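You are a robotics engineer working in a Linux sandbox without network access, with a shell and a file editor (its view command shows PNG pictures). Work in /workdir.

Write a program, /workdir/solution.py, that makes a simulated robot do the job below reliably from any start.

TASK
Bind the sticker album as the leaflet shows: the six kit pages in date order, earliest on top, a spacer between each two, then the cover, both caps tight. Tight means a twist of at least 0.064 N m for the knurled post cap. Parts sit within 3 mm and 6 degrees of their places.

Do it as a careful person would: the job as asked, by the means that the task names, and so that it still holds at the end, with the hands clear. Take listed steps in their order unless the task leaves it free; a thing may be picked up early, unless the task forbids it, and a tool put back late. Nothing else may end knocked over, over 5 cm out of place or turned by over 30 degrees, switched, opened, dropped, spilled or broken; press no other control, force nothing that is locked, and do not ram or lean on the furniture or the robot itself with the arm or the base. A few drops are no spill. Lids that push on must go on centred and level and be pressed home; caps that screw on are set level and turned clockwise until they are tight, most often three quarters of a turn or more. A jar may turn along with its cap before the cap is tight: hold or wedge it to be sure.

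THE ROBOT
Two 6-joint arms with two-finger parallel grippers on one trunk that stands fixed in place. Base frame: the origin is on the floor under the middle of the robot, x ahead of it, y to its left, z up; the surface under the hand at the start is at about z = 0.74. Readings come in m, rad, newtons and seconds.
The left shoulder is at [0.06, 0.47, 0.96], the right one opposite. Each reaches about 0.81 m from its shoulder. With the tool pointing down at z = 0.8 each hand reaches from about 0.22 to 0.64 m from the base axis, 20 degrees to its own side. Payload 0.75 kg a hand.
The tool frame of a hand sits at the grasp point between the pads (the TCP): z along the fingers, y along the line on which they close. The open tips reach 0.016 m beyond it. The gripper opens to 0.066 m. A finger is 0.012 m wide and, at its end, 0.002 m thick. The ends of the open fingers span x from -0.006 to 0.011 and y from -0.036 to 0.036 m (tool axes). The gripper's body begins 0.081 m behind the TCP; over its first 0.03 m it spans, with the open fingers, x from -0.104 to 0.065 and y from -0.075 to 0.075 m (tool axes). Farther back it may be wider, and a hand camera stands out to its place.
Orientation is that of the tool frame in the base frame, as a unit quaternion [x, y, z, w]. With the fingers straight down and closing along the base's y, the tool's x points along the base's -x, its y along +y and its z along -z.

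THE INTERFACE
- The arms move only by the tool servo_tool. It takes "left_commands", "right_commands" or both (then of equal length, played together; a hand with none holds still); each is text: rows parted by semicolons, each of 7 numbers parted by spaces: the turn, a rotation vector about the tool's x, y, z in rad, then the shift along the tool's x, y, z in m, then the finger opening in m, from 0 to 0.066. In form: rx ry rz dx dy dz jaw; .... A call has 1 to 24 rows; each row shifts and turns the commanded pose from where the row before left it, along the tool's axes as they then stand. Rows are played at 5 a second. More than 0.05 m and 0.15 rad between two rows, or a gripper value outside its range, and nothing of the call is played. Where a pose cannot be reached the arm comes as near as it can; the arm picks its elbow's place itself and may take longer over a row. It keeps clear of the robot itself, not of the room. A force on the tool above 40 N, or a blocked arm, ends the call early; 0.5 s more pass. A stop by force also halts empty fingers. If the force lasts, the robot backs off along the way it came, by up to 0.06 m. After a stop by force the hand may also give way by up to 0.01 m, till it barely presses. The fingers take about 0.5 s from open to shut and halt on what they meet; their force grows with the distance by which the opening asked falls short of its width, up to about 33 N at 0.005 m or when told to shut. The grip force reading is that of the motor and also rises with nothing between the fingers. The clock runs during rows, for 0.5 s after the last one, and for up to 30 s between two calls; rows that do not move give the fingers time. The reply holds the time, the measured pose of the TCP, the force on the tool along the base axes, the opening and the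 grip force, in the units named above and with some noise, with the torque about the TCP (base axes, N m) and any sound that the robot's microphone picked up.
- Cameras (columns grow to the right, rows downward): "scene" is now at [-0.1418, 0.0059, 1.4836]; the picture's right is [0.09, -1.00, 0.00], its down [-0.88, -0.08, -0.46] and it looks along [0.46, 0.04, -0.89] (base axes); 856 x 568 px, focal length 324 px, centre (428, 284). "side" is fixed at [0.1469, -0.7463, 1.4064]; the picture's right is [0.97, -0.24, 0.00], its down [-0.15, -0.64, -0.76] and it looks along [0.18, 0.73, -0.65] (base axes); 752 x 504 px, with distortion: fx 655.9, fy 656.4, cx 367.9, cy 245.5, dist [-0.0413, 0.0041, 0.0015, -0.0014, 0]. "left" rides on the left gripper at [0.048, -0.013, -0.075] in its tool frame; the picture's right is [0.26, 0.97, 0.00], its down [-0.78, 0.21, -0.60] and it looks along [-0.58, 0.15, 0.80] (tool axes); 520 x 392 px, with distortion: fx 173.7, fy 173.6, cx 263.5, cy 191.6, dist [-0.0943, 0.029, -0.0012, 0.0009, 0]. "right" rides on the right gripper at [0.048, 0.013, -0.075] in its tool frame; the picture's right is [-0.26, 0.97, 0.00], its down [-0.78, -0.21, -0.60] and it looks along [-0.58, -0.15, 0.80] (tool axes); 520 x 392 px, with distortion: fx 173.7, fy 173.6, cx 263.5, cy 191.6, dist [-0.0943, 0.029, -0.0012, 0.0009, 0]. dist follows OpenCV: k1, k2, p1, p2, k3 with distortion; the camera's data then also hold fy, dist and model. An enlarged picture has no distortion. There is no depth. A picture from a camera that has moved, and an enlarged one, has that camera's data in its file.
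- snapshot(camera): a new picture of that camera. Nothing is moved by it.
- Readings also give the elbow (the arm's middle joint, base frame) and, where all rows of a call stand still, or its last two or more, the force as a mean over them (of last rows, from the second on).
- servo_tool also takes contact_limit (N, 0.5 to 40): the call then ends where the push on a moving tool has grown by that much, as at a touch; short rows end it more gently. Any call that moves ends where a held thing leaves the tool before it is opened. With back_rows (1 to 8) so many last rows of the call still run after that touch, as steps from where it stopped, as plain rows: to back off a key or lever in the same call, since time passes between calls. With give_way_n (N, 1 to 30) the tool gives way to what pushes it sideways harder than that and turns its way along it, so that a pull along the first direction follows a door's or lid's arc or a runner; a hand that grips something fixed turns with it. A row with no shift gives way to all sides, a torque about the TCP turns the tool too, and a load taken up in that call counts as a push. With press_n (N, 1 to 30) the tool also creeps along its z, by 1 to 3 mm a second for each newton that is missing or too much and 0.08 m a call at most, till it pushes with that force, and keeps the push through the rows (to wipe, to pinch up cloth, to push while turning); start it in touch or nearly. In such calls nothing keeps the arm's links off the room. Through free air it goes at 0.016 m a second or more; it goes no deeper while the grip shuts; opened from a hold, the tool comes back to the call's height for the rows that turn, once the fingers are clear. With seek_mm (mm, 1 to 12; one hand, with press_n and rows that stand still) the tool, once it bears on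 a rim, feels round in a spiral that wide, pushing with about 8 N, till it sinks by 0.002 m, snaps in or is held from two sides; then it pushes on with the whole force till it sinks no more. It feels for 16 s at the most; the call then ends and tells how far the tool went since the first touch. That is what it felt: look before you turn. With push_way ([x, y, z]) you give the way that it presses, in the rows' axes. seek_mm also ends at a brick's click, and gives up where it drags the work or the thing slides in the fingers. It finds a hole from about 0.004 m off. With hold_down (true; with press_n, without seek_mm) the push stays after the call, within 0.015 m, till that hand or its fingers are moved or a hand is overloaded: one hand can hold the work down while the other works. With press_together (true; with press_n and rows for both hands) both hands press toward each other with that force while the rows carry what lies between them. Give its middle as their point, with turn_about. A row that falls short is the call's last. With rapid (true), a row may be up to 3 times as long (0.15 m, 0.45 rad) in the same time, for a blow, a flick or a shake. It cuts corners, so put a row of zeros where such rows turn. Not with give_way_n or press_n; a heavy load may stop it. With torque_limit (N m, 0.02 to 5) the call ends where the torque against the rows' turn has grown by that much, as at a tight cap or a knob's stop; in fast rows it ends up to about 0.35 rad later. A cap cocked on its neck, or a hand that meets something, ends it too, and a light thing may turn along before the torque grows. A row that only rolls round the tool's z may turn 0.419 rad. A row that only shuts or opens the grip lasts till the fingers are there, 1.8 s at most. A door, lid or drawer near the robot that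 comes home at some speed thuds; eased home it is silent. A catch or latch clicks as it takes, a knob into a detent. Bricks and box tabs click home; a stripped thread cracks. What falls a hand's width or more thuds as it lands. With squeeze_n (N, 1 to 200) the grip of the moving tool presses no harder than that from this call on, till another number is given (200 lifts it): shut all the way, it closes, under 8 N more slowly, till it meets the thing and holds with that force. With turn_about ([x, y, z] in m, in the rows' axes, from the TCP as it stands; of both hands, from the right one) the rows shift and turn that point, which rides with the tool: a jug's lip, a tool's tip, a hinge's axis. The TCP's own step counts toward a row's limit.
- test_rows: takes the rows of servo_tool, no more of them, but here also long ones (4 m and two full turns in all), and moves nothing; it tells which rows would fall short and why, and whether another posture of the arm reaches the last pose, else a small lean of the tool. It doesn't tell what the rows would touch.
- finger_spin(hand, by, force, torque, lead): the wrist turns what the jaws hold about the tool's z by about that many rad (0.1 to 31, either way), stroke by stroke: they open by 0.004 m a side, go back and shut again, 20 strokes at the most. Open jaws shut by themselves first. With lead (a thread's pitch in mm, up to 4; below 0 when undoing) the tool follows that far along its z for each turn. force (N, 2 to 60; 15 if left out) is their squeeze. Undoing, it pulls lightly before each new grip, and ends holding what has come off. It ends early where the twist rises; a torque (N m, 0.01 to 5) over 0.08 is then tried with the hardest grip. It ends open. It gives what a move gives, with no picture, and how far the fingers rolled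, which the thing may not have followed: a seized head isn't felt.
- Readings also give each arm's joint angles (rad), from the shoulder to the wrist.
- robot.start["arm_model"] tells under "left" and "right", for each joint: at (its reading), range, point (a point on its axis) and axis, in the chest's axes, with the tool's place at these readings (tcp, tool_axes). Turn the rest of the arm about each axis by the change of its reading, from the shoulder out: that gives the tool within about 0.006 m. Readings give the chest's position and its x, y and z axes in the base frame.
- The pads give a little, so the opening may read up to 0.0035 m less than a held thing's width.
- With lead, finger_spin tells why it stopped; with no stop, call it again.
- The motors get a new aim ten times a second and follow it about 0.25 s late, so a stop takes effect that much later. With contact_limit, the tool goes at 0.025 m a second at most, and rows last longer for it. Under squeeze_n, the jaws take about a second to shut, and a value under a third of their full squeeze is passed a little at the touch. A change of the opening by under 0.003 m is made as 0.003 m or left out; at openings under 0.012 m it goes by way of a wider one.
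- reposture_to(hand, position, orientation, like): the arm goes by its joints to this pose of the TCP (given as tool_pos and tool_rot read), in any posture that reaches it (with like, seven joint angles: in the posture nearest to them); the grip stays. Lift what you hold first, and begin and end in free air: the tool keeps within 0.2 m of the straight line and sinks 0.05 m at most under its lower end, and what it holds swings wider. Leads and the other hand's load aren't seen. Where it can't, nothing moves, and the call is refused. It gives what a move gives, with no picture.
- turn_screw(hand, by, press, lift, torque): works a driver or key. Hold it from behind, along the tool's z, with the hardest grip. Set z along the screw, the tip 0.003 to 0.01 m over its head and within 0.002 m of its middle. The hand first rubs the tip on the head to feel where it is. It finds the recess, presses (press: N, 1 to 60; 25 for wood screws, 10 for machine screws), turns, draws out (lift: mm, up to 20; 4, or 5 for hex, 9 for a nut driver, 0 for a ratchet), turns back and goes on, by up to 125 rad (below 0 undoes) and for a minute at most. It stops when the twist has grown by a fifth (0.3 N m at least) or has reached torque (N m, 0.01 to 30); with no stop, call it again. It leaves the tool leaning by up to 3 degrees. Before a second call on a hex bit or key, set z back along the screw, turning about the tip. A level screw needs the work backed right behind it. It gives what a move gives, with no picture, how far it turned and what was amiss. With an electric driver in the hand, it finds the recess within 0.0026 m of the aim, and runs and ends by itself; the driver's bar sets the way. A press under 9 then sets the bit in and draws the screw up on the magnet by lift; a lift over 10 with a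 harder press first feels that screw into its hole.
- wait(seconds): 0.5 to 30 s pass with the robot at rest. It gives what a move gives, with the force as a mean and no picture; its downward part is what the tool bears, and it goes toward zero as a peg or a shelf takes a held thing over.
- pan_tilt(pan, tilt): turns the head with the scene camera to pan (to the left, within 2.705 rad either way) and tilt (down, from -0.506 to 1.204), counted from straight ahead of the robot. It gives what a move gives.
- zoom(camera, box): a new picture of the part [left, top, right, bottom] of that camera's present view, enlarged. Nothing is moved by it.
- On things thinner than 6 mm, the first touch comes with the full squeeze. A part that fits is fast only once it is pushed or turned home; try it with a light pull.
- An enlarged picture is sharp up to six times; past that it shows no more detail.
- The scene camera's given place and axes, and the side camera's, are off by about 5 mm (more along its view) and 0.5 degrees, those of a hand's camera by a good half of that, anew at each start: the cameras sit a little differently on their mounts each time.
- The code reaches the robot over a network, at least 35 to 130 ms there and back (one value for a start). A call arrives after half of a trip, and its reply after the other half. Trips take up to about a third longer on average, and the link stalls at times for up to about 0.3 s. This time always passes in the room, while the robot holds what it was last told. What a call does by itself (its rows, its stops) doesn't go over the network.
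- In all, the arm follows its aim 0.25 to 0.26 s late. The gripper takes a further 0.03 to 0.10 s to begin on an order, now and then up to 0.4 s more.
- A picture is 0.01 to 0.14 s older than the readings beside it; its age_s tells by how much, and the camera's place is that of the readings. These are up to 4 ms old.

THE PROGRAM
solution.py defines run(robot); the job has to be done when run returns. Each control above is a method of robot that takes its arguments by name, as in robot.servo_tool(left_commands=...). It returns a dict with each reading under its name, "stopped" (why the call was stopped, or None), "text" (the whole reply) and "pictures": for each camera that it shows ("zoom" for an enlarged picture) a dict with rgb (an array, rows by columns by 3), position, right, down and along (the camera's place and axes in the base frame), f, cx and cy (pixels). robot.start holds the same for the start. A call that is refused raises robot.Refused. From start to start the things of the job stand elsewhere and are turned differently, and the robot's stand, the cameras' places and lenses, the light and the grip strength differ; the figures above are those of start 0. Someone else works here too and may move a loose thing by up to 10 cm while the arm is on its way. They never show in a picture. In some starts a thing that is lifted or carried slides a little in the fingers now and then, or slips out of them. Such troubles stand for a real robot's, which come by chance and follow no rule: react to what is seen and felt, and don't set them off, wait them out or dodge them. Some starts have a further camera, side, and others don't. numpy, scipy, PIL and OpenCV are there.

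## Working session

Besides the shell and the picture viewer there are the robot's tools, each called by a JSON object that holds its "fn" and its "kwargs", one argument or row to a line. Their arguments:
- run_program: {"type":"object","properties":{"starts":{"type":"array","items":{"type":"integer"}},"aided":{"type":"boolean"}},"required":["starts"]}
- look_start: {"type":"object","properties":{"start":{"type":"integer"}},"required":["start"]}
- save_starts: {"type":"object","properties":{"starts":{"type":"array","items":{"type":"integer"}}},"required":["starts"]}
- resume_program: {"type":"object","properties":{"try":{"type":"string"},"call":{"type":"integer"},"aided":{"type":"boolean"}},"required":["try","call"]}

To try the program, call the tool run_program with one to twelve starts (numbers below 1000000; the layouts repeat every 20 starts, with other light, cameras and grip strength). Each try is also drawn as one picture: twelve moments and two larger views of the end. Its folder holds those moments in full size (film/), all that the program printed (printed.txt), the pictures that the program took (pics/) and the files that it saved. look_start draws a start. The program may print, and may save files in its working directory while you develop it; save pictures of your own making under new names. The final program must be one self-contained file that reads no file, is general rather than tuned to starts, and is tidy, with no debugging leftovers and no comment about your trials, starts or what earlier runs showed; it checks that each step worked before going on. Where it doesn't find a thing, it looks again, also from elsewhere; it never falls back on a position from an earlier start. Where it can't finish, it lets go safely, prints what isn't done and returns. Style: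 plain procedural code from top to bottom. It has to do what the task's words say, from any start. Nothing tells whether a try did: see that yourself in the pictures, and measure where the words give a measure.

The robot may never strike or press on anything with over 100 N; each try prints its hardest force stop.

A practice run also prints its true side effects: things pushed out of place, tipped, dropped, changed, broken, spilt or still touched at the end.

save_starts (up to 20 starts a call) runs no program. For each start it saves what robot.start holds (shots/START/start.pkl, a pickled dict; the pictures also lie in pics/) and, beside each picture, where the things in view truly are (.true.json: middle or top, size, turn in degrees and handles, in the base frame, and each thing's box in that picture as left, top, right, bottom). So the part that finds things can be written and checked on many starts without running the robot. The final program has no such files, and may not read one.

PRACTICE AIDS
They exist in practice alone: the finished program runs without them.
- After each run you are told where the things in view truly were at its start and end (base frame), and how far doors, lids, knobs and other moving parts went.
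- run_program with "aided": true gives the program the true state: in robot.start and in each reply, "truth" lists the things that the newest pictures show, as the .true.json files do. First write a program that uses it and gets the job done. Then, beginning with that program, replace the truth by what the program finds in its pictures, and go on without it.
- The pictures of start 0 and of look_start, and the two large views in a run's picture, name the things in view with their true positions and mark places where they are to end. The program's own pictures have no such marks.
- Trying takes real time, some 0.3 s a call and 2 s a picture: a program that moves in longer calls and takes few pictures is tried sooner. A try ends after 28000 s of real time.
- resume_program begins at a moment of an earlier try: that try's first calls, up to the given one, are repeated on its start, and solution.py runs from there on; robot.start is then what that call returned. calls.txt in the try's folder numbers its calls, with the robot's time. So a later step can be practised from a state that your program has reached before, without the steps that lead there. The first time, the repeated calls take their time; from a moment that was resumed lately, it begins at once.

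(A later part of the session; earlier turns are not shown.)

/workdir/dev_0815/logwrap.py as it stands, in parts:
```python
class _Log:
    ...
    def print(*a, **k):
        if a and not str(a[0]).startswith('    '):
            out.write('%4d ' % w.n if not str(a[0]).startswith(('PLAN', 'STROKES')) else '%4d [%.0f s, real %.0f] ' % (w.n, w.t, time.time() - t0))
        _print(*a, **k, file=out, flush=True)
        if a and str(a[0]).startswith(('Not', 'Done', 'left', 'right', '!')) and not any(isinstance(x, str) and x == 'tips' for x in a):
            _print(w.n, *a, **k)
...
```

```bash
cd /workdir; cat dev/d_look.py; grep -v "look \|lined\|grip \|cap score" runs/044_start3100/debug.txt | cut -c1-260 | head -60
```

```text
# ---------------------------------------------------------------- looking

SURVEY_BOX = (-0.21, 0.23, -0.46, 0.46)      # what is searched, from the middle of the mat


def snapshot(job, camera):
    return view_of(job["robot"].snapshot(camera=camera)["pictures"][camera])


def zoom(job, camera, points):
    """An enlarged picture of these points, given in the camera's frame."""
    wide = job["wide"][camera]
    height, width = wide["rgb"].shape[:2]
    pixels = np.clip(project(wide, np.asarray(points)), 0, (width - 1, height - 1))
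    half = np.maximum(np.ptp(pixels, axis=0) / 2, (width / 14, height / 14))
    middle = np.clip((pixels.min(0) + pixels.max(0)) / 2, half, (width, height) - half)
    box = [int(v) for v in (*(middle - half), *(middle + half))]
    return view_of(job["robot"].zoom(camera=camera, box=box)["pictures"]["zoom"])


def corners(box, z=0.0):
    return np.array([[x, y, z] for x in box[:2] for y in box[2:4]])


def top_view(views, camera, frame, box, size):
    """The pictures redrawn as if seen from above, on the plane of frame; rows run along y, columns along x."""
    x, y = np.meshgrid(np.arange(box[0], box[1], size), np.arange(box[2], box[3], size))
    points = apply(inv(camera) @ frame, np.dstack([x, y, 0 * x]))
    total, count = np.zeros(x.shape + (3,), np.float32), np.zeros(x.shape + (1,), np.float32)
    for view in views:
        pixels = project(view, points)
        blur = 0.35 * np.linalg.norm(np.diff(pixels, axis=1)[len(x) // 2, x.shape[1] // 2]) + 0.1
        shown = in_picture(view, pixels)[..., None]
        total += sample(cv2.GaussianBlur(view["rgb"], (0, 0), blur), pixels) * shown
        count += shown
    return total / np.maximum(count, 1)


def board_pictures(job, name, camera):
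    x0, x1, y0, y1 = SURVEY_BOX
    return [zoom(job, name, apply(inv(camera) @ job["board"], corners(half))) for half in ((x0, x1, y0, 0.01), (x0, x1, -0.01, y1))]


def fit_board(job, views, camera, spread):
    """The board's pose in the camera's frame, or None. Its grid repeats, so the fit is begun from several places."""
    guess = inv(camera) @ job["board"]
    shifts = [np.zeros(3)] + [way * size * axis for size, axis in zip(spread, np.eye(3)) if size > MM for way in (-0.7, 0.7)]
    fits = [fit_edges(views, EDGES["board"], guess @ pose(shift), spread, (0.007, 0.004, 0.002, 0.0015), guess) for shift in shifts]
    T, _, _, fitted = max(fits, key=lambda fit: fit[3].sum())
    return T if fitted.sum() > 150 and fitted[EDGES["board"][:, 9] == WOOD_EDGE].mean() > 0.3 else None


def find_board(job):
    """Find the blue mat with the scene camera, and that camera's true pose over it. The mat's length tells its distance."""
    robot = job["robot"]
    for pan, tilt in ((0.0, 0.92), (0.25, 0.8), (-0.25, 1.05)):
        robot.pan_tilt(pan=pan, tilt=tilt)
        view = job["wide"]["scene"] = snapshot(job, "scene")
        box, size = (0.15, 0.95, -0.7, 0.7), 0.002
        red, _, blue = np.moveaxis(top_view([view], view["read"], flat(0, 0, MAT_Z), box, size), 2, 0)
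        mask = cv2.morphologyEx(((blue > 1.2 * red + 4) & (blue > 35)).astype(np.uint8), cv2.MORPH_OPEN, np.ones((3, 3)))
        outlines = cv2.findContours(mask, cv2.RETR_EXTERNAL, cv2.CHAIN_APPROX_SIMPLE)[0]
        if not outlines:
            continue
        rim = cv2.boxPoints(cv2.minAreaRect(max(outlines, key=cv2.contourArea))) * size + (box[0], box[2])
        short, long = sorted((rim[1] - rim[0], rim[2] - rim[1]), key=np.linalg.norm)
        scale, eye = np.clip(2 * MAT_HALF[1] / (np.linalg.norm(long) + 2 * size), 0.96, 1.04), view["read"][:3, 3]
        middle = flat(*(eye + scale * (np.r_[rim.mean(0), MAT_Z] - eye)), np.arctan(short[1] / short[0]))
        job["board"] = middle @ flat(scale * np.linalg.norm(short) / 2 + 1.5 * size - MAT_HALF[0], 0, 0)
        views = board_pictures(job, "scene", view["read"])
        T = fit_board(job, views, view["read"], [0.01] * 3 + [0.7 * DEG] * 3)
        if T is not None:
            seen = view["read"] @ T
            job["board"] = flat(seen[0, 3], seen[1, 3], MAT_Z, yaw_of(seen))
            job["scene"] = job["board"] @ inv(T)
            job["back"] = job["board"] @ flat(*JIG_ON_MAT, 0)
            job["marks"] = [moved_edges(job["board"], EDGES["board"])]
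            return views
    raise Unfinished("the board was not found")


def matches(image, name, size, count):
    """The best places (score, x, y, yaw) of a part's pattern in a top view of SURVEY_BOX."""
    kind = kind_of(name)
    x0, x1, _, y1, _ = OUTLINE[kind]
    middle = (x0 + x1) / 2
    radius = int(np.hypot((x1 - x0) / 2 + 6, y1 + 6) * MM / size) + 1
    u, v = np.meshgrid(*[np.arange(-radius, radius + 1) * size / MM] * 2)
    channels = slice(0, 3 if kind == "cover" else 1)
    features = colour_features(image)[..., channels]
    energy = (features ** 2).sum(2)
    best, best_yaw = np.full(image.shape[:2], -1.0), np.zeros(image.shape[:2])
    for yaw in np.arange(0, 180 if kind == "spacer" else 360, 4) * DEG:
        x, y = middle + u * np.cos(yaw) + v * np.sin(yaw), v * np.cos(yaw) - u * np.sin(yaw)
        mask = inside(OUTLINE[kind], x, y, 5 if kind == "spacer" else 0).astype(np.float32)
        colour = paint(name, x, y)
        pattern = colour_features(np.where(np.isnan(colour), np.float32(MAT), colour))[..., channels]
        pattern = (pattern - pattern[mask > 0].mean(0)) * mask[..., None]
        product, spread = 0, cv2.filter2D(energy, -1, mask)
        for k in range(pattern.shape[2]):
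            product = product + cv2.filter2D(features[..., k], -1, pattern[..., k])
            spread -= cv2.filter2D(features[..., k], -1, mask) ** 2 / mask.sum()
        score = product / np.sqrt((pattern ** 2).sum() * (np.maximum(spread, 0) + 200 * mask.sum()))
        best_yaw[score > best] = yaw
        best = np.maximum(best, score)
    places = []
    for _ in range(count):
        row, column = np.unravel_index(best.argmax(), best.shape)
        yaw = wrap(best_yaw[row, column])
        centre = flat(SURVEY_BOX[0] + column * size, SURVEY_BOX[2] + row * size, 0, yaw)
        places.append((best[row, column], centre @ flat(-middle * MM, 0, 0)))
        cv2.circle(best, (int(column), int(row)), int(0.014 / size), -1, -1)
    return places


def fit_flat_part(views, camera, kind, T, spread, reaches=(0.004, 0.002, 0.001)):
    """Refine a part's pose T. Gives the pose, which of its edges fitted, and their share of those in view."""
    centre = flat(EDGES[kind][:, 0].mean(), 0, 0)
    seen, _, shown, fitted = fit_edges(views, moved_edges(inv(centre), EDGES[kind]), inv(camera) @ T @ centre, spread, reaches)
    return camera @ seen @ inv(centre), fitted, fitted.sum() / max(shown.sum(), 1)


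def frame_colour(views, camera, T):
    """A page's colour between its white panels, as a share of their white."""
    border = [[x, y, 4] for x in (-14.5, -43.8, -78.4, -112.5, -149) for y in range(-20, 21, 5)]
    white = [[x, y, 4] for x in (-49, -74, -83, -108, -117, -142) for y in range(-16, 17, 4)]
    found = []
    for points in (border, white):
        pixels = [project(view, apply(inv(camera) @ T, np.array(points) * MM)) for view in views]
        found.append(np.median(np.vstack([sample(view["rgb"], p[:, None])[in_picture(view, p), 0]
                                          for view, p in zip(views, pixels)]), axis=0))
    return found[0] / found[1]


def hue_and_value(share):
    return np.r_[(share - share.mean()) / np.linalg.norm(share - share.mean()), share.max()]


def over_posts(job, camera, T):
    """A pose seen from afar, slid along the line of sight to the posts' line, in the back cover's frame."""
    ray = inv(job["back"])[:3, :3] @ (T[:3, 3] - camera[:3, 3])
    local = inv(job["back"]) @ T
    return nudged(local, np.r_[-ray * local[0, 3] / ray[0], 0, 0, 0])


def turned_round(kind, T):
    """The pose in which a part looks much the same the other way round: for a page, turned about its middle sheet."""
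    return T @ flat(sum(PANELS[2][:2]) * MM * (kind == "page"), 0, 0, np.pi)


def on_posts(job, camera, kind, T):
    """Whether a part is on the posts. One that hangs there at a slant may have been fitted the wrong way round."""
    return any(abs(local[1, 3]) < 0.004 and -0.002 < local[2, 3] < POST_TOP and abs(local[1, 0]) < 0.08
               for local in (over_posts(job, camera, U) for U in (T, turned_round(kind, T))))


def centre_of(name, T):
    return apply(T, (sum(OUTLINE[kind_of(name)][:2]) / 2 * MM, 0, 0))


def covered(points, margin, things):
    """Which points lie over or under one of the things, each a (name, pose)."""
    result = np.zeros(points.shape[:-1], bool)
    for name, T in things:
        local = apply(inv(T), points) / MM
        result |= inside(OUTLINE[kind_of(name)], local[..., 0], local[..., 1], margin / MM)
    return result


def levelled(job, views, camera, name, T):
    """Put a part that lies level onto its riser or onto the mat: a far camera sees depth badly, a small part's worst."""
    middle = centre_of(name, T)
    slack, near = (2, 0.006) if name == "spacer" else (1, 0.012)
    on_riser = not job["risers"] or any(np.linalg.norm(centre_of(*riser)[:2] - middle[:2]) < near for riser in job["risers"])
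    z = MAT_Z + RISER * on_riser
    if tilt_of(T) > 2 * DEG * slack or abs(middle[2] - z) > 0.0055 * slack:
        return T
    ray = middle - camera[:3, 3]
    guess = flat(*(T[:3, 3] + ray * (z - middle[2]) / ray[2])[:2], z, yaw_of(T))
    return fit_flat_part(views, camera, kind_of(name), guess, [0.004, 0.004, 1e-5, 1e-4, 1e-4, 0.05], (0.002, 0.001))[0]


def propped(job):
    """Poses of a page that has come to lie on the posts' tips, with its tail on the album."""
    album = max([T[2, 3] - MAT_Z + 0.004 for T in job["bound"].values()], default=0.003)
    return [job["back"] @ pose((0, y, POST_TOP), (0, (POST_TOP - album) / (x - 0.16), 0)) @ flat(x, 0, 0)
            for x in np.arange(-0.006, 0.03, 0.007) for y in np.arange(-0.021, 0.022, 0.007)]


def find_flat_parts(job, views, camera):
    """Poses of the pages, the cover and the spacers that lie about, by kind."""
    size = 0.002
    image = top_view(views, camera, raised(job["board"], 0.010), SURVEY_BOX, size)
    found = {"page": [], "cover": [], "spacer": []}
    for name, count in (("red", 20), ("cover", 3), ("spacer", 12)):
        kind = kind_of(name)
        guesses = [(score, raised(job["board"] @ place, RISER - 0.001)) for score, place in matches(image, name, size, count)
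                   if score > 0.45 and centre_of(name, place)[0] < LEAFLET_X - 0.015]
        if kind == "page":
            guesses += [(score, turned_round(kind, T)) for score, T in guesses] + [(0.45, T) for T in propped(job)]
        tries = []
        for score, guess in guesses:
            T, fitted, share = fit_flat_part(views, camera, kind, guess, [0.004, 0.004, 0.004, 0.02, 0.02, 0.05])
            tries.append((fitted.mean() + 0.2 * score, T, fitted, share))
        for _, T, fitted, share in sorted(tries, key=lambda t: -t[0]):
            taken = covered(apply(T, EDGES[kind][:, :3]), 0.003, [(name, U) for U in found[kind]])
            if share > 0.5 and (fitted & ~taken).mean() > 0.35:
                found[kind].append(T)
    return {kind: [levelled(job, views, camera, kind, T) for T in poses if not on_posts(job, camera, kind, T)]
            for kind, poses in found.items()}


def find_caps(job, views, camera, others):
    """Rough places of the brass caps that stand about."""
    size, frame = 0.001, raised(job["board"], CAP_HEIGHT / 2)
    red, green, blue = np.moveaxis(top_view(views, camera, frame, SURVEY_BOX, size), 2, 0)
    x, y = np.meshgrid(np.arange(*SURVEY_BOX[:2], size), np.arange(*SURVEY_BOX[2:], size))
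    points = apply(frame, np.dstack([x, y, 0 * x]))
    behind = hidden(points.reshape(-1, 3), camera[:3, 3], [(kind_of(name), T) for name, T in job["bound"].items()])
    free = ~covered(points, 0.006, others) & ~behind.reshape(x.shape) & (x < LEAFLET_X)
    brass = (blue < 0.55 * green) & (green > 0.62 * red) & (green < red) & (red > 30) & free
    shape = cv2.getStructuringElement(cv2.MORPH_ELLIPSE, (21, 17)).astype(np.float32)
    ring = np.pad(shape, 6) / shape.sum() * 1.4 - 0.4 / shape.sum()
    score = cv2.filter2D(brass.astype(np.float32), -1, ring)
    caps = []
    while score.max() > 0.35 and len(caps) < 2:
        row, column = np.unravel_index(score.argmax(), score.shape)
        print("cap score", score.max())  #dbg
        caps.append(job["board"] @ flat(x[row, column], y[row, column], 0))
        cv2.circle(score, (int(column), int(row)), 14, 0, -1)
    return caps


def find_parts(job, views, camera):
    """The poses of all loose parts in these pictures, by name; the pages are told apart by their colours."""
    loose = find_flat_parts(job, views, camera)
    parts = {"cover": T for T in loose["cover"][:1]}
    parts.update({"spacer %d" % k: T for k, T in enumerate(loose["spacer"])})
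    names = [name for name in PAGES if name not in job["bound"]]
    if loose["page"] and names:
        cost = [[np.linalg.norm(hue_and_value(frame_colour(views, camera, T))
                                - hue_and_value(np.divide(PAGES[name][1], WHITE))) ** 2 for name in names] for T in loose["page"]]
        parts.update({names[n]: loose["page"][p] for p, n in zip(*linear_sum_assignment(cost)) if cost[p][n] < 0.4})
    job["risers"] = job["risers"] or list(parts.items())
    caps = find_caps(job, views, camera, [("back", job["back"]), *parts.items()])
    parts.update({"cap %d" % k: T for k, T in enumerate(caps)})
    print("  parts", "; ".join("%s %s %s" % (n, ((inv(job["board"]) @ T)[:3, 3] / MM).round(), (rotvec(inv(job["board"]) @ T) / DEG).round()) for n, T in parts.items()))  #dbg
    return parts


def survey(job):
    """Find all loose parts anew with the scene camera."""
    for arm in job["arms"]:
        park(job, arm)
    views = board_pictures(job, "scene", job["scene"])
    T = fit_board(job, views, job["scene"], [0.003, 0.003, 1e-5, 1e-5, 1e-5, 0.5 * DEG])
    if T is not None:
        job["scene"] = job["board"] @ inv(T)
    job["parts"] = find_parts(job, views, job["scene"])
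   6 left tips 18 [ 2.15  1.57 20.45] [ 0.17  0.   -0.1 ]
  12 right tips 18 [ 3.12  1.08 18.07] [ 0.1   0.05 -0.35]
  16   parts cover [ 129. -132.    8.] [ 0. -0.  0.]; spacer 0 [-100.  120.    8.] [ 0. -0. -0.]; spacer 1 [-100. -300.    8.] [-0. -0.  0.]; spacer 2 [-100.  210.    8.] [ 0. -0.  0.]; spacer 3 [-100. -210.    8.] [-0. -0.  0.]; spacer 4 [-100.  300.    8.] [
  16 [14 s, real 40] PLAN spacer 3 right cost 2.4 x 0 pitch 12 direct yaws 0 0 d 574
  24   lying spacer 3 0.96 [-0.1 -0.   0.2  0.  -0.5 -0.1] 0.0
  24   over [-0.2  0.4 12.9  0.1  0.1  0.2]
  25   sunk [ 0.1  1.1  0.5 -0.1 -0.3  0.1] extra 0.0 [0.9 0.5 1.2]
  26   width 55.6
  30 ! dropping spacer 3 0.15
  36 SEATED spacer 0.22 [ 0.   0.3 -2.   1.2 -0.4  1. ]
  38   parts cover [ 129. -132.    8.] [ 0.  0. -0.]; spacer 0 [-100.  210.    8.] [ 0.  0. -0.]; spacer 1 [-100.  120.    8.] [ 0. -0.  0.]; spacer 2 [-100.  300.    8.] [ 0. -0. -0.]; spacer 3 [-100. -300.    8.] [-0. -0. -0.]; orange [129.  44.   8.] [-0.  
  49   pressed [ 0.5  0.4 28.3  0.  -0.2 -0.1] [1.  0.1 0.6]
  50   pressed [ 0.   0.9 20.7  0.1 -0.1  0.1] [0.5 0.7 1.3]
  51   pressed [-0.5  1.  13.4  0.1  0.1  0.2] [0.5 0.6 1.4]
  52   pressed [-1.3  0.4  4.5  0.1  0.2  0.2] [0.9 0.7 1.9]
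  53   pressed [-1.   0.2 -3.1 -0.3  0.3  0.3] [-3.7 -4.7  3. ]
  56 SEATED spacer 0.22 [ 0.   0.2 -2.3  0.1 -0.1 -0.9]
  58   parts cover [ 129. -132.    8.] [ 0.  0. -0.]; spacer 0 [-100.  120.    8.] [ 0. -0. -0.]; spacer 1 [-100.  300.    8.] [0. 0. 0.]; spacer 2 [-100. -300.    8.] [-0. -0. -0.]; spacer 3 [-100.  210.    8.] [ 0. -0.  0.]; orange [134.  44.   3.] [ 0. -1. 
  69   pressed [-2.6 -1.2 25.7 -0.4  0.6 -0.2] [-1.5 -2.7  1.5]
  70   pressed [-1.6 -1.6 18.8 -0.3  0.5 -0. ] [-1.5 -2.3  1. ]
  71   pressed [-0.  -0.2 13.2  0.   0.1  0. ] [0.4 1.2 1.6]
  72   pressed [-0.7 -0.9  3.7 -0.1  0.3  0. ] [0.2 0.  0.7]
  73   pressed [-0.8 -0.8 -3.2 -0.2  0.3 -0. ] [-5.1 -6.2  2.3]
  76 SEATED spacer 0.24 [ 0.   0.1 -2.2  0.9 -0.4  0.8]
  78   parts cover [ 129. -132.    8.] [ 0.  0. -0.]; spacer 0 [-100.  210.    8.] [ 0.  0. -0.]; spacer 1 [-100.  120.    8.] [ 0. -0. -0.]; spacer 2 [-100.  300.    8.] [ 0. -0. -0.]; spacer 3 [-100. -300.    8.] [-0. -0. -0.]; orange [129.  44.   8.] [-0.  
  83   parts cover [ 129. -132.    8.] [ 0.  0. -0.]; spacer 0 [-100.  300.    8.] [ -0.  -0. 180.]; spacer 1 [-100.  210.    8.] [ -0.  -0. 180.]; spacer 2 [-100.  120.    8.] [-0. -0.  0.]; red [129. 132.   8.] [ 0. -0.  0.]; green [129. 220.   8.] [ 0. -0. 
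  88   parts cover [ 129. -132.    8.] [-0.  0.  0.]; spacer 0 [-100. -300.    8.] [-0. -0.  0.]; red [129. 132.   8.] [ 0. -0. -0.]; green [129. 220.   8.] [ 0.  0. -0.]; purple [ 129. -220.    8.] [-0. -0. -0.]; orange [129.  44.   8.] [-0.  0. -0.]; cap 0 [
  99   pressed [-0.6  1.2 28.6  0.2 -0.2  0.4] [0.6 1.4 1.2]
 100   pressed [-0.2 -0.1 20.8  0.   0.  -0. ] [-4.  -4.   0.8]
 101   pressed [ 1.7  1.7 16.8  0.5 -0.5 -0. ] [0.4 0.5 0.1]
 102   pressed [ 0.6  1.   6.9  0.3 -0.2  0.1] [-0.1  0.2  1.9]
 103   pressed [-0.9 -0.7 -2.  -0.   0.4  0.1] [-4.4 -5.1  1.8]
 104 ! FAILED 0 the spacer is not at its place on the posts and does not lie about either
END sim 190 real 377
```

```bash
cd /workdir; cat dev/b_vis.py; sed -n 80,200p dev/a_geom.py
```

```text
# ---------------------------------------------------------------- what the parts look like
# An edge is a row of: middle (3), half its length (3), the way across it (3), its sort.
# Brightness falls along the way across a white or wooden edge; a grid line is a bright ridge.

WHITE_EDGE, WOOD_EDGE, GRID_LINE, ANY_EDGE = range(4)


def box_edges(box, z, sort, corner=0.0, piece=11.0):
    x0, x1, y0, y1 = box
    rows = []
    for axis, low, high, sides in ((0, x0, x1, (y0, y1)), (1, y0, y1, (x0, x1))):
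        ends = np.linspace(low + corner, high - corner, max(1, round((high - low) / piece)) + 1)
        for a, b in zip(ends, ends[1:]):
            for side, way in zip(sides, (-1, 1)):
                row = np.zeros(10)
                row[[axis, 1 - axis, 2, 3 + axis]] = np.array([(a + b) / 2, side, z, 0.45 * (b - a)]) * MM
                row[7 - axis], row[9] = way, sort
                rows.append(row)
    return np.array(rows)


def ring_edges(y, z, radius, sort, angles):
    return np.array([np.r_[np.array([radius * c, y + radius * s, z, -0.7 * s, 0.7 * c, 0]) * MM, -c, -s, 0, sort]
                     for c, s in zip(np.cos(np.radians(angles)), np.sin(np.radians(angles)))])


def hole_edges(z, sort, angles=range(0, 360, 45)):
    return np.vstack([ring_edges(y / MM, z, 2.97, sort, angles) for y in (-HOLE_Y, HOLE_Y)])


def shaded_spacer_edges(turn):
    """A spacer turned by so many degrees, in the hand's shadow, seen from -x: top, near lower edge, the holes' far lower rims."""
    T, box = flat(0, 0, 0, turn * DEG), (-10, 10, -28, 28)
    lower = moved_edges(T, box_edges(box, 0, ANY_EDGE, 0.5, 8.0))
    rest = [box_edges(box, 3, ANY_EDGE, 0.5, 8.0), hole_edges(3, ANY_EDGE, range(0, 360, 30)),
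            hole_edges(0, ANY_EDGE, np.array([-25, 0, 25]) - turn)]
    return np.vstack([moved_edges(T, np.vstack(rest)), lower[lower[:, 6] < -0.5]])


def cap_edges():
    """A cap seen from its -x side: the upper rim and the near part of the lower rim."""
    return np.vstack([ring_edges(0, 12, 7.95, ANY_EDGE, range(0, 360, 15)), ring_edges(0, 0, 7.95, ANY_EDGE, range(120, 241, 10))])


def grid_edges():
    along_y = [[x, y, 0, 0, 0.0075, 0, 1, 0, 0, GRID_LINE]
               for x in np.linspace(-0.14, 0.14, 15) for y in np.linspace(-0.33, 0.33, 34)]
    along_x = [[x, y, 0, 0.0075, 0, 0, 0, 1, 0, GRID_LINE]
               for x in np.linspace(-0.13, 0.13, 14) for y in np.linspace(-0.34, 0.34, 35)]
    return np.array(along_y + along_x)


def moved_edges(T, edges):
    R = T[:3, :3].T
    return np.hstack([apply(T, edges[:, :3]), edges[:, 3:6] @ R, edges[:, 6:9] @ R, edges[:, 9:]])


EDGES = {
    "page": np.vstack([box_edges(panel, 4, WHITE_EDGE, 2.0) for panel in PANELS]),
    "cover": box_edges(COVER_LABEL, 3, WHITE_EDGE, 3.0, 5.0),
    "spacer": np.vstack([box_edges((-10, 10, -28, 28), 3, WHITE_EDGE, 0.5, 6.0), hole_edges(3, WHITE_EDGE)]),
    "shaded spacer": shaded_spacer_edges(0),
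    "crosswise": shaded_spacer_edges(90),
    "cap": cap_edges(),
    "board": np.vstack([grid_edges()] + [moved_edges(flat(*JIG_ON_MAT, 0), box_edges(stop, 2.5, WOOD_EDGE, 0.5, 12.0))
                                         for stop in STOPS]),
}
OUTLINE = {"page": (-167, 11, -28, 28, 4), "cover": (-155, 11, -29, 29, 3), "spacer": (-10, 10, -28, 28, 3),
           "crosswise": (-28, 28, -10, 10, 3), "back": (-169, 11, -29, 29, 3), "cap": (-8, 8, -8, 8, 14),
           "post": (-3, 3, -3, 3, 40), "block": (-6.5, 6.5, -18, 18, 8)}


def kind_of(name):
    return "page" if name in PAGES else name.split()[0]


def inside(box, x, y, margin=0.0):
    return (x > box[0] - margin) & (x < box[1] + margin) & (y > box[2] - margin) & (y < box[3] + margin)


def paint(name, x, y):
    """Colour of a part's top at places x, y (mm, its own frame); NaN where the part isn't."""
    kind = kind_of(name)
    colour = np.full(x.shape + (3,), np.nan, np.float32)
    if kind == "page":
        tab = PAGES[name][2] / MM
        colour[inside((-154, 11, -28, 28), x, y) | inside((-167, -153, tab - 4.5, tab + 4.5), x, y)] = PAGES[name][1]
        for panel in PANELS:
            colour[inside(panel, x, y)] = WHITE
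    elif kind == "cover":
        colour[inside(OUTLINE[kind], x, y)] = BLACK
        colour[inside(COVER_LABEL, x, y)] = WHITE
        for cx, cy, outer, inner in FLOWERS:
            radius = np.hypot(x - cx, y - cy)
            colour[(radius < outer) & (radius > inner)] = YELLOW
    elif kind == "spacer":
        colour[inside(OUTLINE[kind], x, y)] = WHITE
        colour[np.hypot(x, abs(y) - HOLE_Y / MM) < 3] = BLACK
    elif kind == "back":
        colour[inside(OUTLINE[kind], x, y)] = BLACK
        for stop in STOPS:
            colour[inside(stop, x, y)] = WOOD
    return colour


# ---------------------------------------------------------------- pictures

def view_of(picture):
    axes = np.array([picture["right"], picture["down"], picture["along"]], float).T
    u, _, vt = np.linalg.svd(axes)
    return {"rgb": picture["rgb"].astype(np.float32), "read": pose(picture["position"], u @ vt),
            "f": np.array([picture["f"], picture.get("fy", picture["f"])]),
            "c": np.array([picture["cx"], picture["cy"]]) - 0.5, "dist": picture.get("dist")}


def project(view, points):
    """Pixels of points given in the camera's frame; far outside the picture if behind it."""
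    depth = np.maximum(points[..., 2], 1e-4)
    x, y = np.clip(points[..., 0] / depth, -9, 9), np.clip(points[..., 1] / depth, -9, 9)
    if view["dist"] is not None:
        k1, k2, p1, p2, k3 = view["dist"]
        r = x * x + y * y
        g = 1 + r * (k1 + r * (k2 + r * k3))
        x, y = x * g + 2 * p1 * x * y + p2 * (r + 2 * x * x), y * g + p1 * (r + 2 * y * y) + 2 * p2 * x * y
    return np.stack([x, y], -1) * view["f"] + view["c"]


def in_picture(view, pixels, margin=1):
    height, width = view["rgb"].shape[:2]
    return inside((margin, width - 1 - margin, margin, height - 1 - margin), pixels[..., 0], pixels[..., 1])


def sample(image, pixels):
    table = np.clip(pixels, -1e4, 1e4).astype(np.float32).reshape(len(pixels), -1, 2)
    values = cv2.remap(image, table, None, cv2.INTER_LINEAR)
    return values.reshape(pixels.shape[:-1] + image.shape[2:])


def hidden(points, eye, blockers):
    """Which points the eye can't see because the top of one of the (kind, pose) blockers is in the way."""
    result = np.zeros(len(points), bool)
    for kind, T in blockers:
        local, origin = apply(inv(T), points) / MM, apply(inv(T), eye) / MM
        for z in (0, OUTLINE[kind][4]):
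            share = (z - origin[2]) / np.minimum(local[:, 2] - origin[2], -1e-6)
            hit = origin + (local - origin) * share[:, None]
            result |= (local[:, 2] < OUTLINE[kind][4] - 1) & (share > 0) & inside(OUTLINE[kind], hit[:, 0], hit[:, 1], 2.0)
    return result


def measure_edges(view, edges, reach):
    """Look for each edge (camera frame) within reach of where it is expected.

    Gives which edges were in view, which were found, their pixels, their normals and a sigma.
    """
    middle, half, across, sort = edges[:, :3], edges[:, 3:6], edges[:, 6:9], edges[:, 9]
    centre = project(view, middle)
    along = (project(view, middle + half) - project(view, middle - half)) / 2
    normal = along[:, ::-1] * [1, -1] / np.maximum(np.linalg.norm(along, axis=1), 1e-9)[:, None]
    scale = ((project(view, middle + across * MM) - centre) * normal).sum(1)
    normal, scale = normal * np.sign(scale)[:, None], abs(scale)
    grid = sort == GRID_LINE
    span = np.maximum(reach / MM * scale, 2.0)
    step = np.maximum(np.maximum(span / 13, 0.5), grid * 0.25 * scale)
    shown = in_picture(view, centre + along, 3) & in_picture(view, centre - along, 3) & (scale > np.where(grid, 0.45, 0.2))
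    found, pixels = shown.copy(), centre.copy()
    if shown.any():
        ticks = np.arange(-20, 21)
        offsets = step[shown, None] * ticks
        patch = sample(view["rgb"], centre[shown, None, None] + normal[shown, None, None] * offsets[..., None, None]
                       + along[shown, None, None] * np.linspace(-1, 1, 12)[:, None])
        level = np.choose(sort[shown, None, None].astype(int), [patch.min(3), patch[..., 0], patch.mean(3), 0]).mean(2) + 8
        change = np.linalg.norm(gaussian_filter1d(patch.mean(2), 1.4, axis=1, order=1, mode="nearest"), axis=2)
        fall = -gaussian_filter1d((level / 255) ** 1.8, 1.4, axis=1, order=1, mode="nearest")
        ridge = gaussian_filter1d(np.log(level), 1.2, axis=1) - gaussian_filter1d(np.log(level), 3.5, axis=1)
        matlike = ((patch[..., 2] > patch[..., 0] + 6) & (patch[..., 2] < 2.6 * patch[..., 0] + 10)).mean(2) > 0.9
        ridge[cv2.erode(matlike.astype(np.uint8), np.ones((1, 13))) == 0] = -1
        response = np.choose(sort[shown, None].astype(int), [fall, fall, ridge, change])
        peak = np.where(abs(offsets) <= span[shown, None], response, -1e9).argmax(1).clip(5, 35)
        rows = np.arange(len(peak))
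        a, b, c = (response[rows, peak + k] for k in (-1, 0, 1))
        pixels[shown] += normal[shown] * (step[shown] * (peak - 20 + 0.5 * (a - c) / np.minimum(a - 2 * b + c, -1e-9)))[:, None]
        before, after = level[rows, peak - 4], level[rows, peak + 4]
        falls = (before > 1.25 * after) & (before - after > 18)
        stands_out = (b > 0.004) & (np.minimum(a, c) > -1) & (abs(np.log(before / after)) < 0.12)
        clear = np.choose(sort[shown].astype(int), [falls, falls, stands_out, b > 2.0])
        found[shown] = clear & (b >= a) & (b >= c)
        shown[shown] = found[shown] | np.where(grid[shown], matlike[:, 14:27].all(1), (level.max(1) > 45) | (sort[shown] == ANY_EDGE))
    sigma = np.where(grid, np.hypot(0.35, 0.35 * scale), np.hypot(0.2, 0.1 * scale))
    return shown, found, pixels, normal, sigma, scale


def fit_edges(views, edges, T, spread, reaches, prior=None):
    """Refine T, the pose of a set of edges in the camera's frame.

    The pose is varied along its own axes, about its own origin; spread is the sigma of the prior
    pose in these six, or their covariance. Gives the pose, its covariance, and which edges were in view and which fitted.
    """
    prior = T if prior is None else prior
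    stiffness = np.linalg.inv(spread) if np.ndim(spread) == 2 else np.diag(1 / np.asarray(spread) ** 2)
    for reach in reaches:
        seen = [measure_edges(view, moved_edges(T, edges), reach) for view in views]
        for narrowing in (1.0, 0.6, 0.35, 0.2, 0.2):
            H, g = stiffness.copy(), np.zeros(6)
            off = inv(T) @ prior
            g += stiffness @ np.r_[off[:3, 3], rotvec(off)]
            fitted = np.zeros(len(edges), bool)
            for view, (_, found, pixels, normal, sigma, scale) in zip(views, seen):
                points = edges[found, :3]
                base = project(view, apply(T, points))
                miss = ((pixels[found] - base) * normal[found]).sum(1)
                shifts = [np.broadcast_to(e, points.shape) for e in np.eye(3)] + [np.cross(e, points) for e in np.eye(3)]
                J = np.stack([((project(view, apply(T, points + 1e-5 * s)) - base) * normal[found]).sum(1) / 1e-5
                              for s in shifts], 1)
                width = np.maximum(2 * sigma[found], narrowing * 0.5 * reach / MM * scale[found])
                weight = 1 / (1 + (miss / width) ** 2) ** 2 / sigma[found] ** 2
                H += J.T @ (J * weight[:, None])
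                g += J.T @ (weight * miss)
                fitted[np.flatnonzero(found)[abs(miss) < 2.5 * sigma[found]]] = True
            step = np.linalg.solve(H, g)
            T = T @ pose(step[:3], step[3:])
    return T, np.linalg.inv(H), np.any([s[0] for s in seen], 0), fitted


def colour_features(rgb):
    """Whiteness, red against green and yellow against blue."""
    r, g, b = np.moveaxis(rgb, -1, 0)
    return np.stack([rgb.min(-1), r - g, (r + g) / 2 - b], -1)


def search_colours(view, points, colours, T, spread, rounds=14):
    """Rough pose of coloured points in the camera's frame, by a random search that narrows round T."""
    image = cv2.GaussianBlur(view["rgb"], (0, 0), 1.5)
    image = np.dstack([colour_features(image), image.max(2)]).astype(np.float32)
    dark = 0.22 * np.percentile(image[..., 3], 90)
    wanted = colour_features(colours)
    chance = np.random.default_rng(0)
    mean, cover = np.zeros(6), np.diag(np.asarray(spread) ** 2)
    for number in range(rounds):
        steps = chance.multivariate_normal(mean, cover, 900 if number == 0 else 250)
        moved = points @ np.swapaxes(rot(steps[:, 3:]), 1, 2) + steps[:, None, :3]
        pixels = project(view, apply(T, moved))
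        values = sample(image, pixels)
        weight = (in_picture(view, pixels) & (values[..., 3] > dark))[..., None].astype(np.float32)
        count = weight.sum(1, keepdims=True) + 1e-6
        a = (values[..., :3] - (values[..., :3] * weight).sum(1, keepdims=True) / count) * weight
        b = (wanted - (wanted * weight).sum(1, keepdims=True) / count) * weight
        score = (a * b).sum((1, 2)) / np.sqrt((a * a).sum((1, 2)) * (b * b).sum((1, 2)) + 1e-6)
        score -= 0.003 * ((steps / spread) ** 2).sum(1)
        best = steps[np.argsort(-score)[:30]]
        mean, cover = best.mean(0), 1.5 * np.cov(best.T) + 0.1 * cover
    return T @ pose(mean[:3], mean[3:]), score.max()

def gap(A, B):
    """Shift and turn, along the base axes, that take pose B to pose A."""
    return np.r_[A[:3, 3] - B[:3, 3], rotvec(A[:3, :3] @ B[:3, :3].T)]


def nudged(T, step):
    return pose(T[:3, 3] + step[:3], rot(step[3:]) @ T[:3, :3])


def wrap(angle):
    return (angle + np.pi) % (2 * np.pi) - np.pi


class Unfinished(Exception):
    """The job can't be carried on."""


class Setback(Exception):
    """A step went wrong and has to be tried again."""
```

```bash
cd /workdir; ls runs/044_start3100/pics | grep png | tr '\n' ' '; python3 - <<'E'
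import sys; sys.path.insert(0,'dev'); import util,cv2,glob
fs=sorted(glob.glob('runs/044_start3100/pics/*_zoom.png'))
print([f[-12:] for f in fs])
E
cat dev/pic.py; python3 dev/pic.py 044_start3100 37,87 1
```

```text
000_left.png 000_right.png 000_scene.png 000_side.png 004_left.png 007_zoom.png 012_right.png 014_zoom.png 016_scene.png 017_zoom.png 018_zoom.png 022_right.png 027_right.png 028_zoom.png 033_right.png 034_zoom.png 043_zoom.png 044_zoom.png 045_zoom.png 048_right.png 052_right.png 057_right.png 067_zoom.png 068_zoom.png 069_zoom.png 072_right.png 076_right.png 081_right.png 091_zoom.png 092_zoom.png 093_zoom.png 096_left.png 097_zoom.png 098_zoom.png 102_right.png 103_zoom.png 104_zoom.png 108_right.png 112_right.png 116_right.png ['007_zoom.png', '014_zoom.png', '017_zoom.png', '018_zoom.png', '028_zoom.png', '034_zoom.png', '043_zoom.png', '044_zoom.png', '045_zoom.png', '067_zoom.png', '068_zoom.png', '069_zoom.png', '091_zoom.png', '092_zoom.png', '093_zoom.png', '097_zoom.png', '098_zoom.png', '103_zoom.png', '104_zoom.png']
"""pic.py RUN calls(comma) [scale]: the pictures taken at these calls"""
import sys; sys.path.insert(0,'/workdir/dev'); import replay,util
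F=replay.Fake(sys.argv[1]); cs=[int(x) for x in sys.argv[2].split(',')]
fs=[F.files[min(k for k in F.files if k>=c)] for c in cs]; print([f.split('/')[-1] for f in fs])
util.sheet(fs,min(len(fs),3),'tmp/a.png',float(sys.argv[3]) if len(sys.argv)>3 else 1)
['044_zoom.png', '104_zoom.png']
```

View /workdir/tmp/a.png

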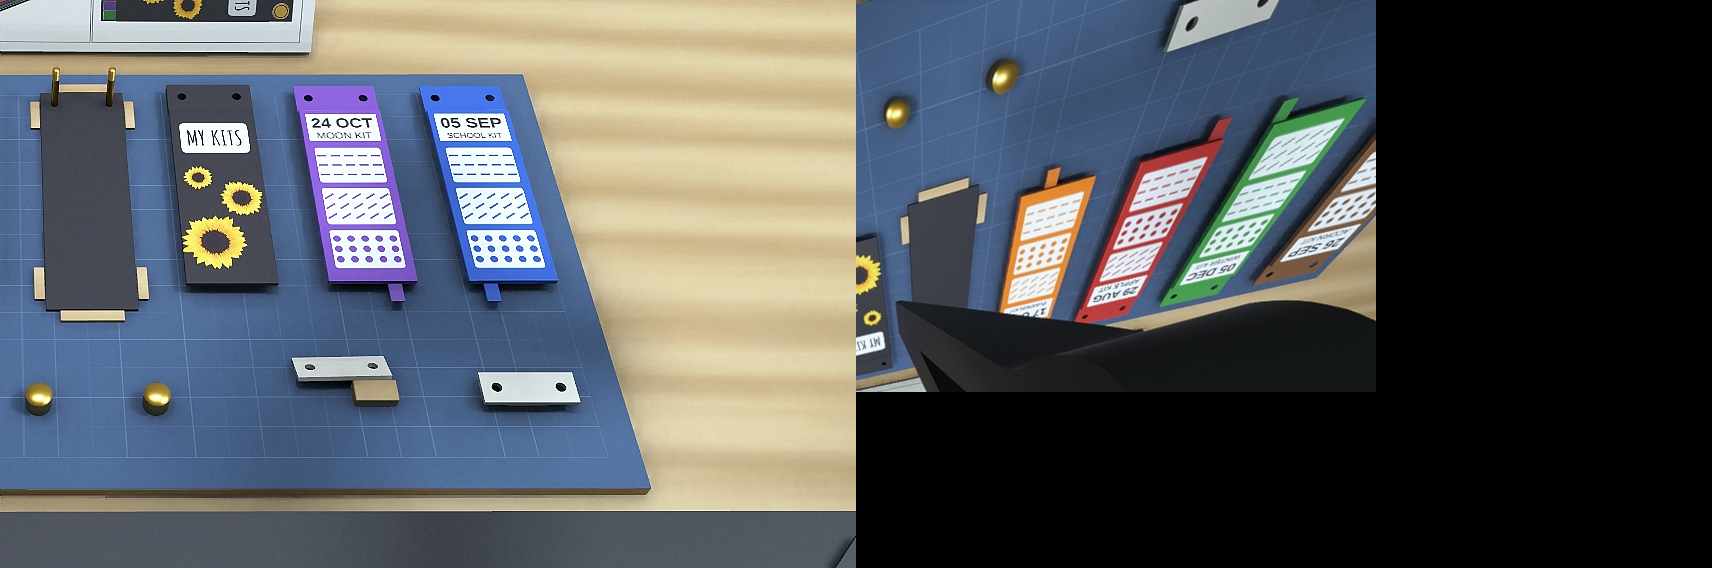

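```bash
cd /workdir; grep -v "look \|lined\|cap score" runs/044_start3102/debug.txt | cut -c1-420 | head -70
```

```text
   6 left tips 18 [-1.36 -1.63 16.3 ] [-0.02 -0.    0.25]
  12 right tips 18 [-0.48 -0.84 23.09] [-0.18  0.01  0.09]
  16   parts cover [ 129. -132.    8.] [-0. -0.  0.]; spacer 0 [-100. -210.    8.] [-0. -0.  0.]; spacer 1 [-100. -300.    8.] [-0. -0. -0.]; spacer 2 [-100.  210.    8.] [ 0. -0.  0.]; spacer 3 [-100.  120.    8.] [ -0.  -0. 180.]; spacer 4 [-100.  300.    8.] [ -0.  -0. 180.]; orange [129.  44.   8.] [-0.  0. -0.]; blue [ 129. -308.    8.] [ 0. -0.  0.]; red [129. 132.   8.] [-0. -0. -0.]; brown [129. 308.   8.] [-
  16 [13 s, real 57] PLAN spacer 3 left cost 10.4 x -3 pitch 30 direct yaws 0 0 d 580
  24   lying spacer 3 1.00 [-0.   0.1  0.   0.1 -0.3  0.1] 0.0
  24   over [ 2.7 -3.6 16.1 -0.4 -1.  -0. ]
  29   lying spacer 3 0.96 [-0.   0.   0.   0.1 -0.4  0. ] 0.0
  29   over [-0.1  0.3 11.6 -0.1  0.2  0. ]
  30   sunk [ 0.9 -1.5  0.2  0.  -0.4 -0.2] extra 0.0 [-0.5  1.5  2.2]
  31   width 55.5
  34   grip 0.96 [ 0.2 -0.   0.2 -0.5 -0.2  0.1]
  35 ! dropping spacer 3 0.64
  41 SEATED spacer 0.18 [ 0.  -0.2 -2.  -0.7 -0.4 -0.9]
  43   parts cover [ 129. -132.    8.] [-0. -0.  0.]; spacer 0 [-100. -210.    8.] [-0. -0.  0.]; spacer 1 [-100. -300.    8.] [-0. -0. -0.]; spacer 2 [-100.  210.    8.] [ 0. -0.  0.]; spacer 3 [-100.  300.    8.] [ -0.  -0. 180.]; spacer 4 [-2. 41. 12.] [ -2.  -1. 179.]; red [129. 132.   8.] [-0. -0. -0.]; blue [ 129. -308.    8.] [ 0. -0.  0.]; brown [129. 308.   8.] [-0.  0. -0.]; green [129. 220.   8.] [-0.  0. 
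  45   parts cover [ 129. -132.    8.] [-0. -0.  0.]; spacer 0 [-100. -210.    8.] [-0. -0.  0.]; spacer 1 [-100.  210.    8.] [ 0. -0.  0.]; spacer 2 [-100. -300.    8.] [-0. -0. -0.]; spacer 3 [-100.  300.    8.] [ -0.  -0. 180.]; spacer 4 [-2. 40. 12.] [ -2.  -1. 179.]; red [129. 132.   8.] [-0. -0.  0.]; blue [ 129. -308.    8.] [ 0. -0.  0.]; brown [129. 308.   8.] [-0.  0. -0.]; green [129. 220.   8.] [-0.  0. 
  48 INSPECT spacer 4 0.98 [-2.6 40.7 12.2] [ 0.1 -1.2 -0.9]
  48 [84 s, real 229] PLAN spacer 4 left cost 10.4 x -3 pitch 33 direct yaws -1 0 d 576
  55   lying spacer 4 0.93 [ 0.2 -0.1 -0.3  0.2  0.8  0.4] 0.0
  55   over [-1.6  0.4 14.3  0.7 -1.1 -0.7]
  56   sunk [ 0.5 -0.  -0.7 -0.1  0.   0.3] extra 0.0 [-1.9  3.2  2.3]
  57   width 55.8
  60   grip 0.89 [ 1.8  0.   0.  -0.1 -0.5  0.2]
  63   grip 0.96 [ 0.4  0.1  1.   0.3 -9.7  0.3]
  66   grip 1.00 [ 0.  -0.1  0.  -0.2 -0.7 -0.2]
  71   grip 1.00 [-0.   0.  -0.   0.   0.3  0. ]
  75   sunk [ 0.6 -0.5  0.6 -0.1 -0.1 -0.2] extra 0.0 [-2.9  2.9  1.3]
  80   parts cover [ 129. -132.    8.] [-0. -0.  0.]; spacer 0 [ 3. 41.  0.] [ -0.  -0. 179.]; spacer 1 [-100. -210.    8.] [-0. -0.  0.]; spacer 2 [-100.  210.    8.] [ 0. -0.  0.]; spacer 3 [-100. -300.    8.] [-0. -0. -0.]; spacer 4 [-100.  300.    8.] [ -0.  -0. 180.]; red [129. 132.   8.] [-0. -0. -0.]; blue [ 129. -308.    8.] [0. 0. 0.]; brown [129. 308.   8.] [-0.  0. -0.]; green [129. 220.   8.] [-0.  0. -0.
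  83 INSPECT spacer 0 0.98 [-3.2 40.6  8.2] [-0.1 -0.9 -1.4]
  83 [137 s, real 361] PLAN spacer 0 left cost 13.4 x -3 pitch 33 direct yaws -1 0 d 575
  90   lying spacer 0 0.98 [ 0.5 -0.3 -0.4  0.1  0.6 -0. ] 0.0
  90   over [-0.9 -0.9 17.3 -0.1 -1.1 -0.1]
  91   sunk [ 0.4  0.8  0.5  0.  -0.3 -0.1] extra 0.0 [-2.5  2.5  1.7]
  92   width 55.5
  95   grip 0.93 [ 0.8 -0.  -0.   0.  -0.6  0.2]
  98   grip 0.87 [ 0.1  0.  -0.3 -0.3  0.   0.1]
 103   grip 0.89 [ 0.1 -0.  -0.   0.2 -0.1  0.4]
 143   grip 1.00 [ -0.   -0.    1.7  -0.7 -14.4  -0.1]
 148   grip 1.00 [ 0.   0.  -0.  -0.1 -0.1 -0.1]
 152   sunk [ 1.1 -2.   0.9 -0.5 -0.3  0. ] extra 0.0 [-0.4  0.1  1.1]
 157   parts cover [ 129. -132.    8.] [-0.  0. -0.]; spacer 0 [ 3. 40.  0.] [ -0.  -0. 179.]; spacer 1 [-100. -300.    8.] [-0. -0. -0.]; spacer 2 [-100.  300.    8.] [ 0. -0.  0.]; spacer 3 [-100. -210.    8.] [-0. -0. -0.]; spacer 4 [-100.  210.    8.] [ 0. -0. -0.]; orange [112. -15.   4.] [ 3. -0. 12.]; blue [ 129. -308.    8.] [ 0. -0.  0.]; red [129. 132.   8.] [-0.  0. -0.]; green [129. 220.   8.] [-0. -0.  0
 160 INSPECT spacer 0 0.98 [-3.3 39.3  8.4] [-0.  -1.1 -1.4]
 160 [233 s, real 585] PLAN spacer 0 left cost 17.2 x 0 pitch 33 direct yaws -1 0 d 576
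 167   lying spacer 0 1.00 [ 0.8 -0.6 -0.6  0.1  0.7  0.1] 0.0
 167   over [-1.9  0.2 16.7 -0.  -1.  -0.1]
 168   sunk [ 0.   0.3 -0.9 -0.2 -0.1 -0.1] extra 0.0 [-1.9  2.4  1. ]
 169   width 55.5
 172   grip 0.95 [ 1.7 -0.   0.2  0.7 -0.6 -0. ]
 175   grip 0.95 [ 0.1  0.  -0.1 -0.   0.   0. ]
 180   grip 0.91 [-0.  -0.   0.   0.1 -0.   0.1]
 188   grip 0.93 [ 0.  -0.   0.   0.1 -0.1  0.2]
 192   grip 0.75 [-0.   0.  -0.1 -0.1  0.3 -0.1]
 192 TAP spacer 0 0 0.0045 [ 0.2 -0.2 35.5  0.2 -0.2  0.2] [-0.3  0.1 35.2  0.2  0.1  0. ] [-4.2  4.8  0.8]
 196 SEATED spacer 0.88 [0.  0.9 2.  2.5 5.3 0.2]
 198   parts cover [ 129. -132.    8.] [-0.  0. -0.]; spacer 0 [-100. -300.    8.] [-0. -0. -0.]; spacer 1 [-100.  300.    8.] [ 0. -0.  0.]; spacer 2 [-100. -210.    8.] [-0. -0. -0.]; spacer 3 [-100.  210.    8.] [ 0. -0. -0.]; blue [ 129. -308.    8.] [ 0. -0.  0.]; red [129. 132.   8.] [-0.  0. -0.]; green [129. 220.   8.] [-0. -0.  0.]; brown [129. 308.   8.] [-0.  0. -0.]; purple [ 129. -220.    8.] [0. 0. 0.];
 209   pressed [-1.8  0.6 23.9  0.1  0.2 -0.1] [-3.6  4.2  1.3]
 210   pressed [-1.  -0.1 17.9  0.2  0.2 -0.2] [-3.   5.1  1.4]
 211   pressed [-0.6 -0.1 11.6  0.2  0.2 -0.2] [-3.6  5.6  2.6]
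 212   pressed [-0.3 -0.   3.7  0.1  0.1 -0.1] [-4.   5.3  1.7]
 213   pressed [ 2.4 -1.8  3.3 -0.1 -0.7 -0.4] [-2.9  2.8  4.2]
 216 SEATED spacer 0.88 [0.  0.8 2.  2.4 5.4 0.1]
 218   parts cover [ 129. -132.    8.] [-0.  0. -0.]; spacer 0 [-100. -300.    8.] [-0. -0. -0.]; spacer 1 [-100.  300.    8.] [ 0. -0.  0.]; spacer 2 [-100. -210.    8.] [-0. -0. -0.]; spacer 3 [-100.  210.    8.] [ 0. -0. -0.]; blue [ 129. -308.    8.] [ 0. -0.  0.]; red [129. 132.   8.] [-0.  0. -0.]; green [129. 220.   8.] [-0. -0.  0.]; brown [129. 308.   8.] [-0.  0. -0.]; purple [ 129. -220.    8.] [0. 0. 0.];
 229   pressed [ 0.8 -0.6 28.2 -0.3  0.  -0. ] [-2.6  4.   1.5]
 230   pressed [ 1.9 -1.8 23.1 -0.7 -0.6 -0. ] [ 0.2 -0.3  1. ]
 231   pressed [-0.1 -1.1 14.  -0.3 -0.4  0. ] [-2.2  2.   1.6]
 232   pressed [-0.2 -1.6  6.8 -0.2 -0.2 -0.2] [-1.1  0.9  0.8]
 233   pressed [ 2.  -2.1  3.4 -0.3 -0.7 -0.2] [-3.6  6.   6.3]
 236 SEATED spacer 0.88 [0.  0.7 2.1 2.4 5.4 0.1]
 238   parts cover [ 129. -132.    8.] [-0.  0. -0.]; spacer 0 [-100. -300.    8.] [-0. -0. -0.]; spacer 1 [-100.  300.    8.] [ 0. -0.  0.]; spacer 2 [-100. -210.    8.] [-0. -0. -0.]; spacer 3 [-100.  210.    8.] [ 0. -0. -0.]; blue [ 129. -308.    8.] [ 0. -0.  0.]; red [129. 132.   8.] [-0.  0. -0.]; green [129. 220.   8.] [-0. -0.  0.]; brown [129. 308.   8.] [-0.  0. -0.]; orange [112. -15.   4.] [ 3. -0. 12.];
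 243   parts cover [ 129. -132.    8.] [-0. -0. -0.]; spacer 0 [-100.  210.    8.] [ 0. -0. -0.]; spacer 1 [-100.  300.    8.] [ 0. -0. -0.]; purple [ 129. -220.    8.] [-0. -0.  0.]; orange [110. -15.   6.] [ 3. -0. 12.]; red [129. 132.   8.] [-0. -0.  0.]; green [129. 220.   8.] [ 0. -0. -0.]; brown [-62. 307.   9.] [  -0.    1. -180.]; cap 0 [-105.  -67.    0.] [0. 0. 0.]; cap 1 [-107.  -11.    0.] [0. 0. 0.]
 248   parts cover [ 129. -132.    8.] [-0. -0.  0.]; spacer 0 [-100. -300.    8.] [   0.   -0. -180.]; spacer 1 [-100. -210.    8.] [-0. -0.  0.]; red [129. 132.   8.] [ 0.  0. -0.]; orange [110. -16.   6.] [ 3. -0. 12.]; green [129. 220.   8.] [ 0.  0. -0.]; purple [ 129. -220.    8.] [-0. -0.  0.]; blue [ 129. -308.    8.] [-0. -0. -0.]; cap 0 [-107.   -8.    0.] [0. 0. 0.]
```

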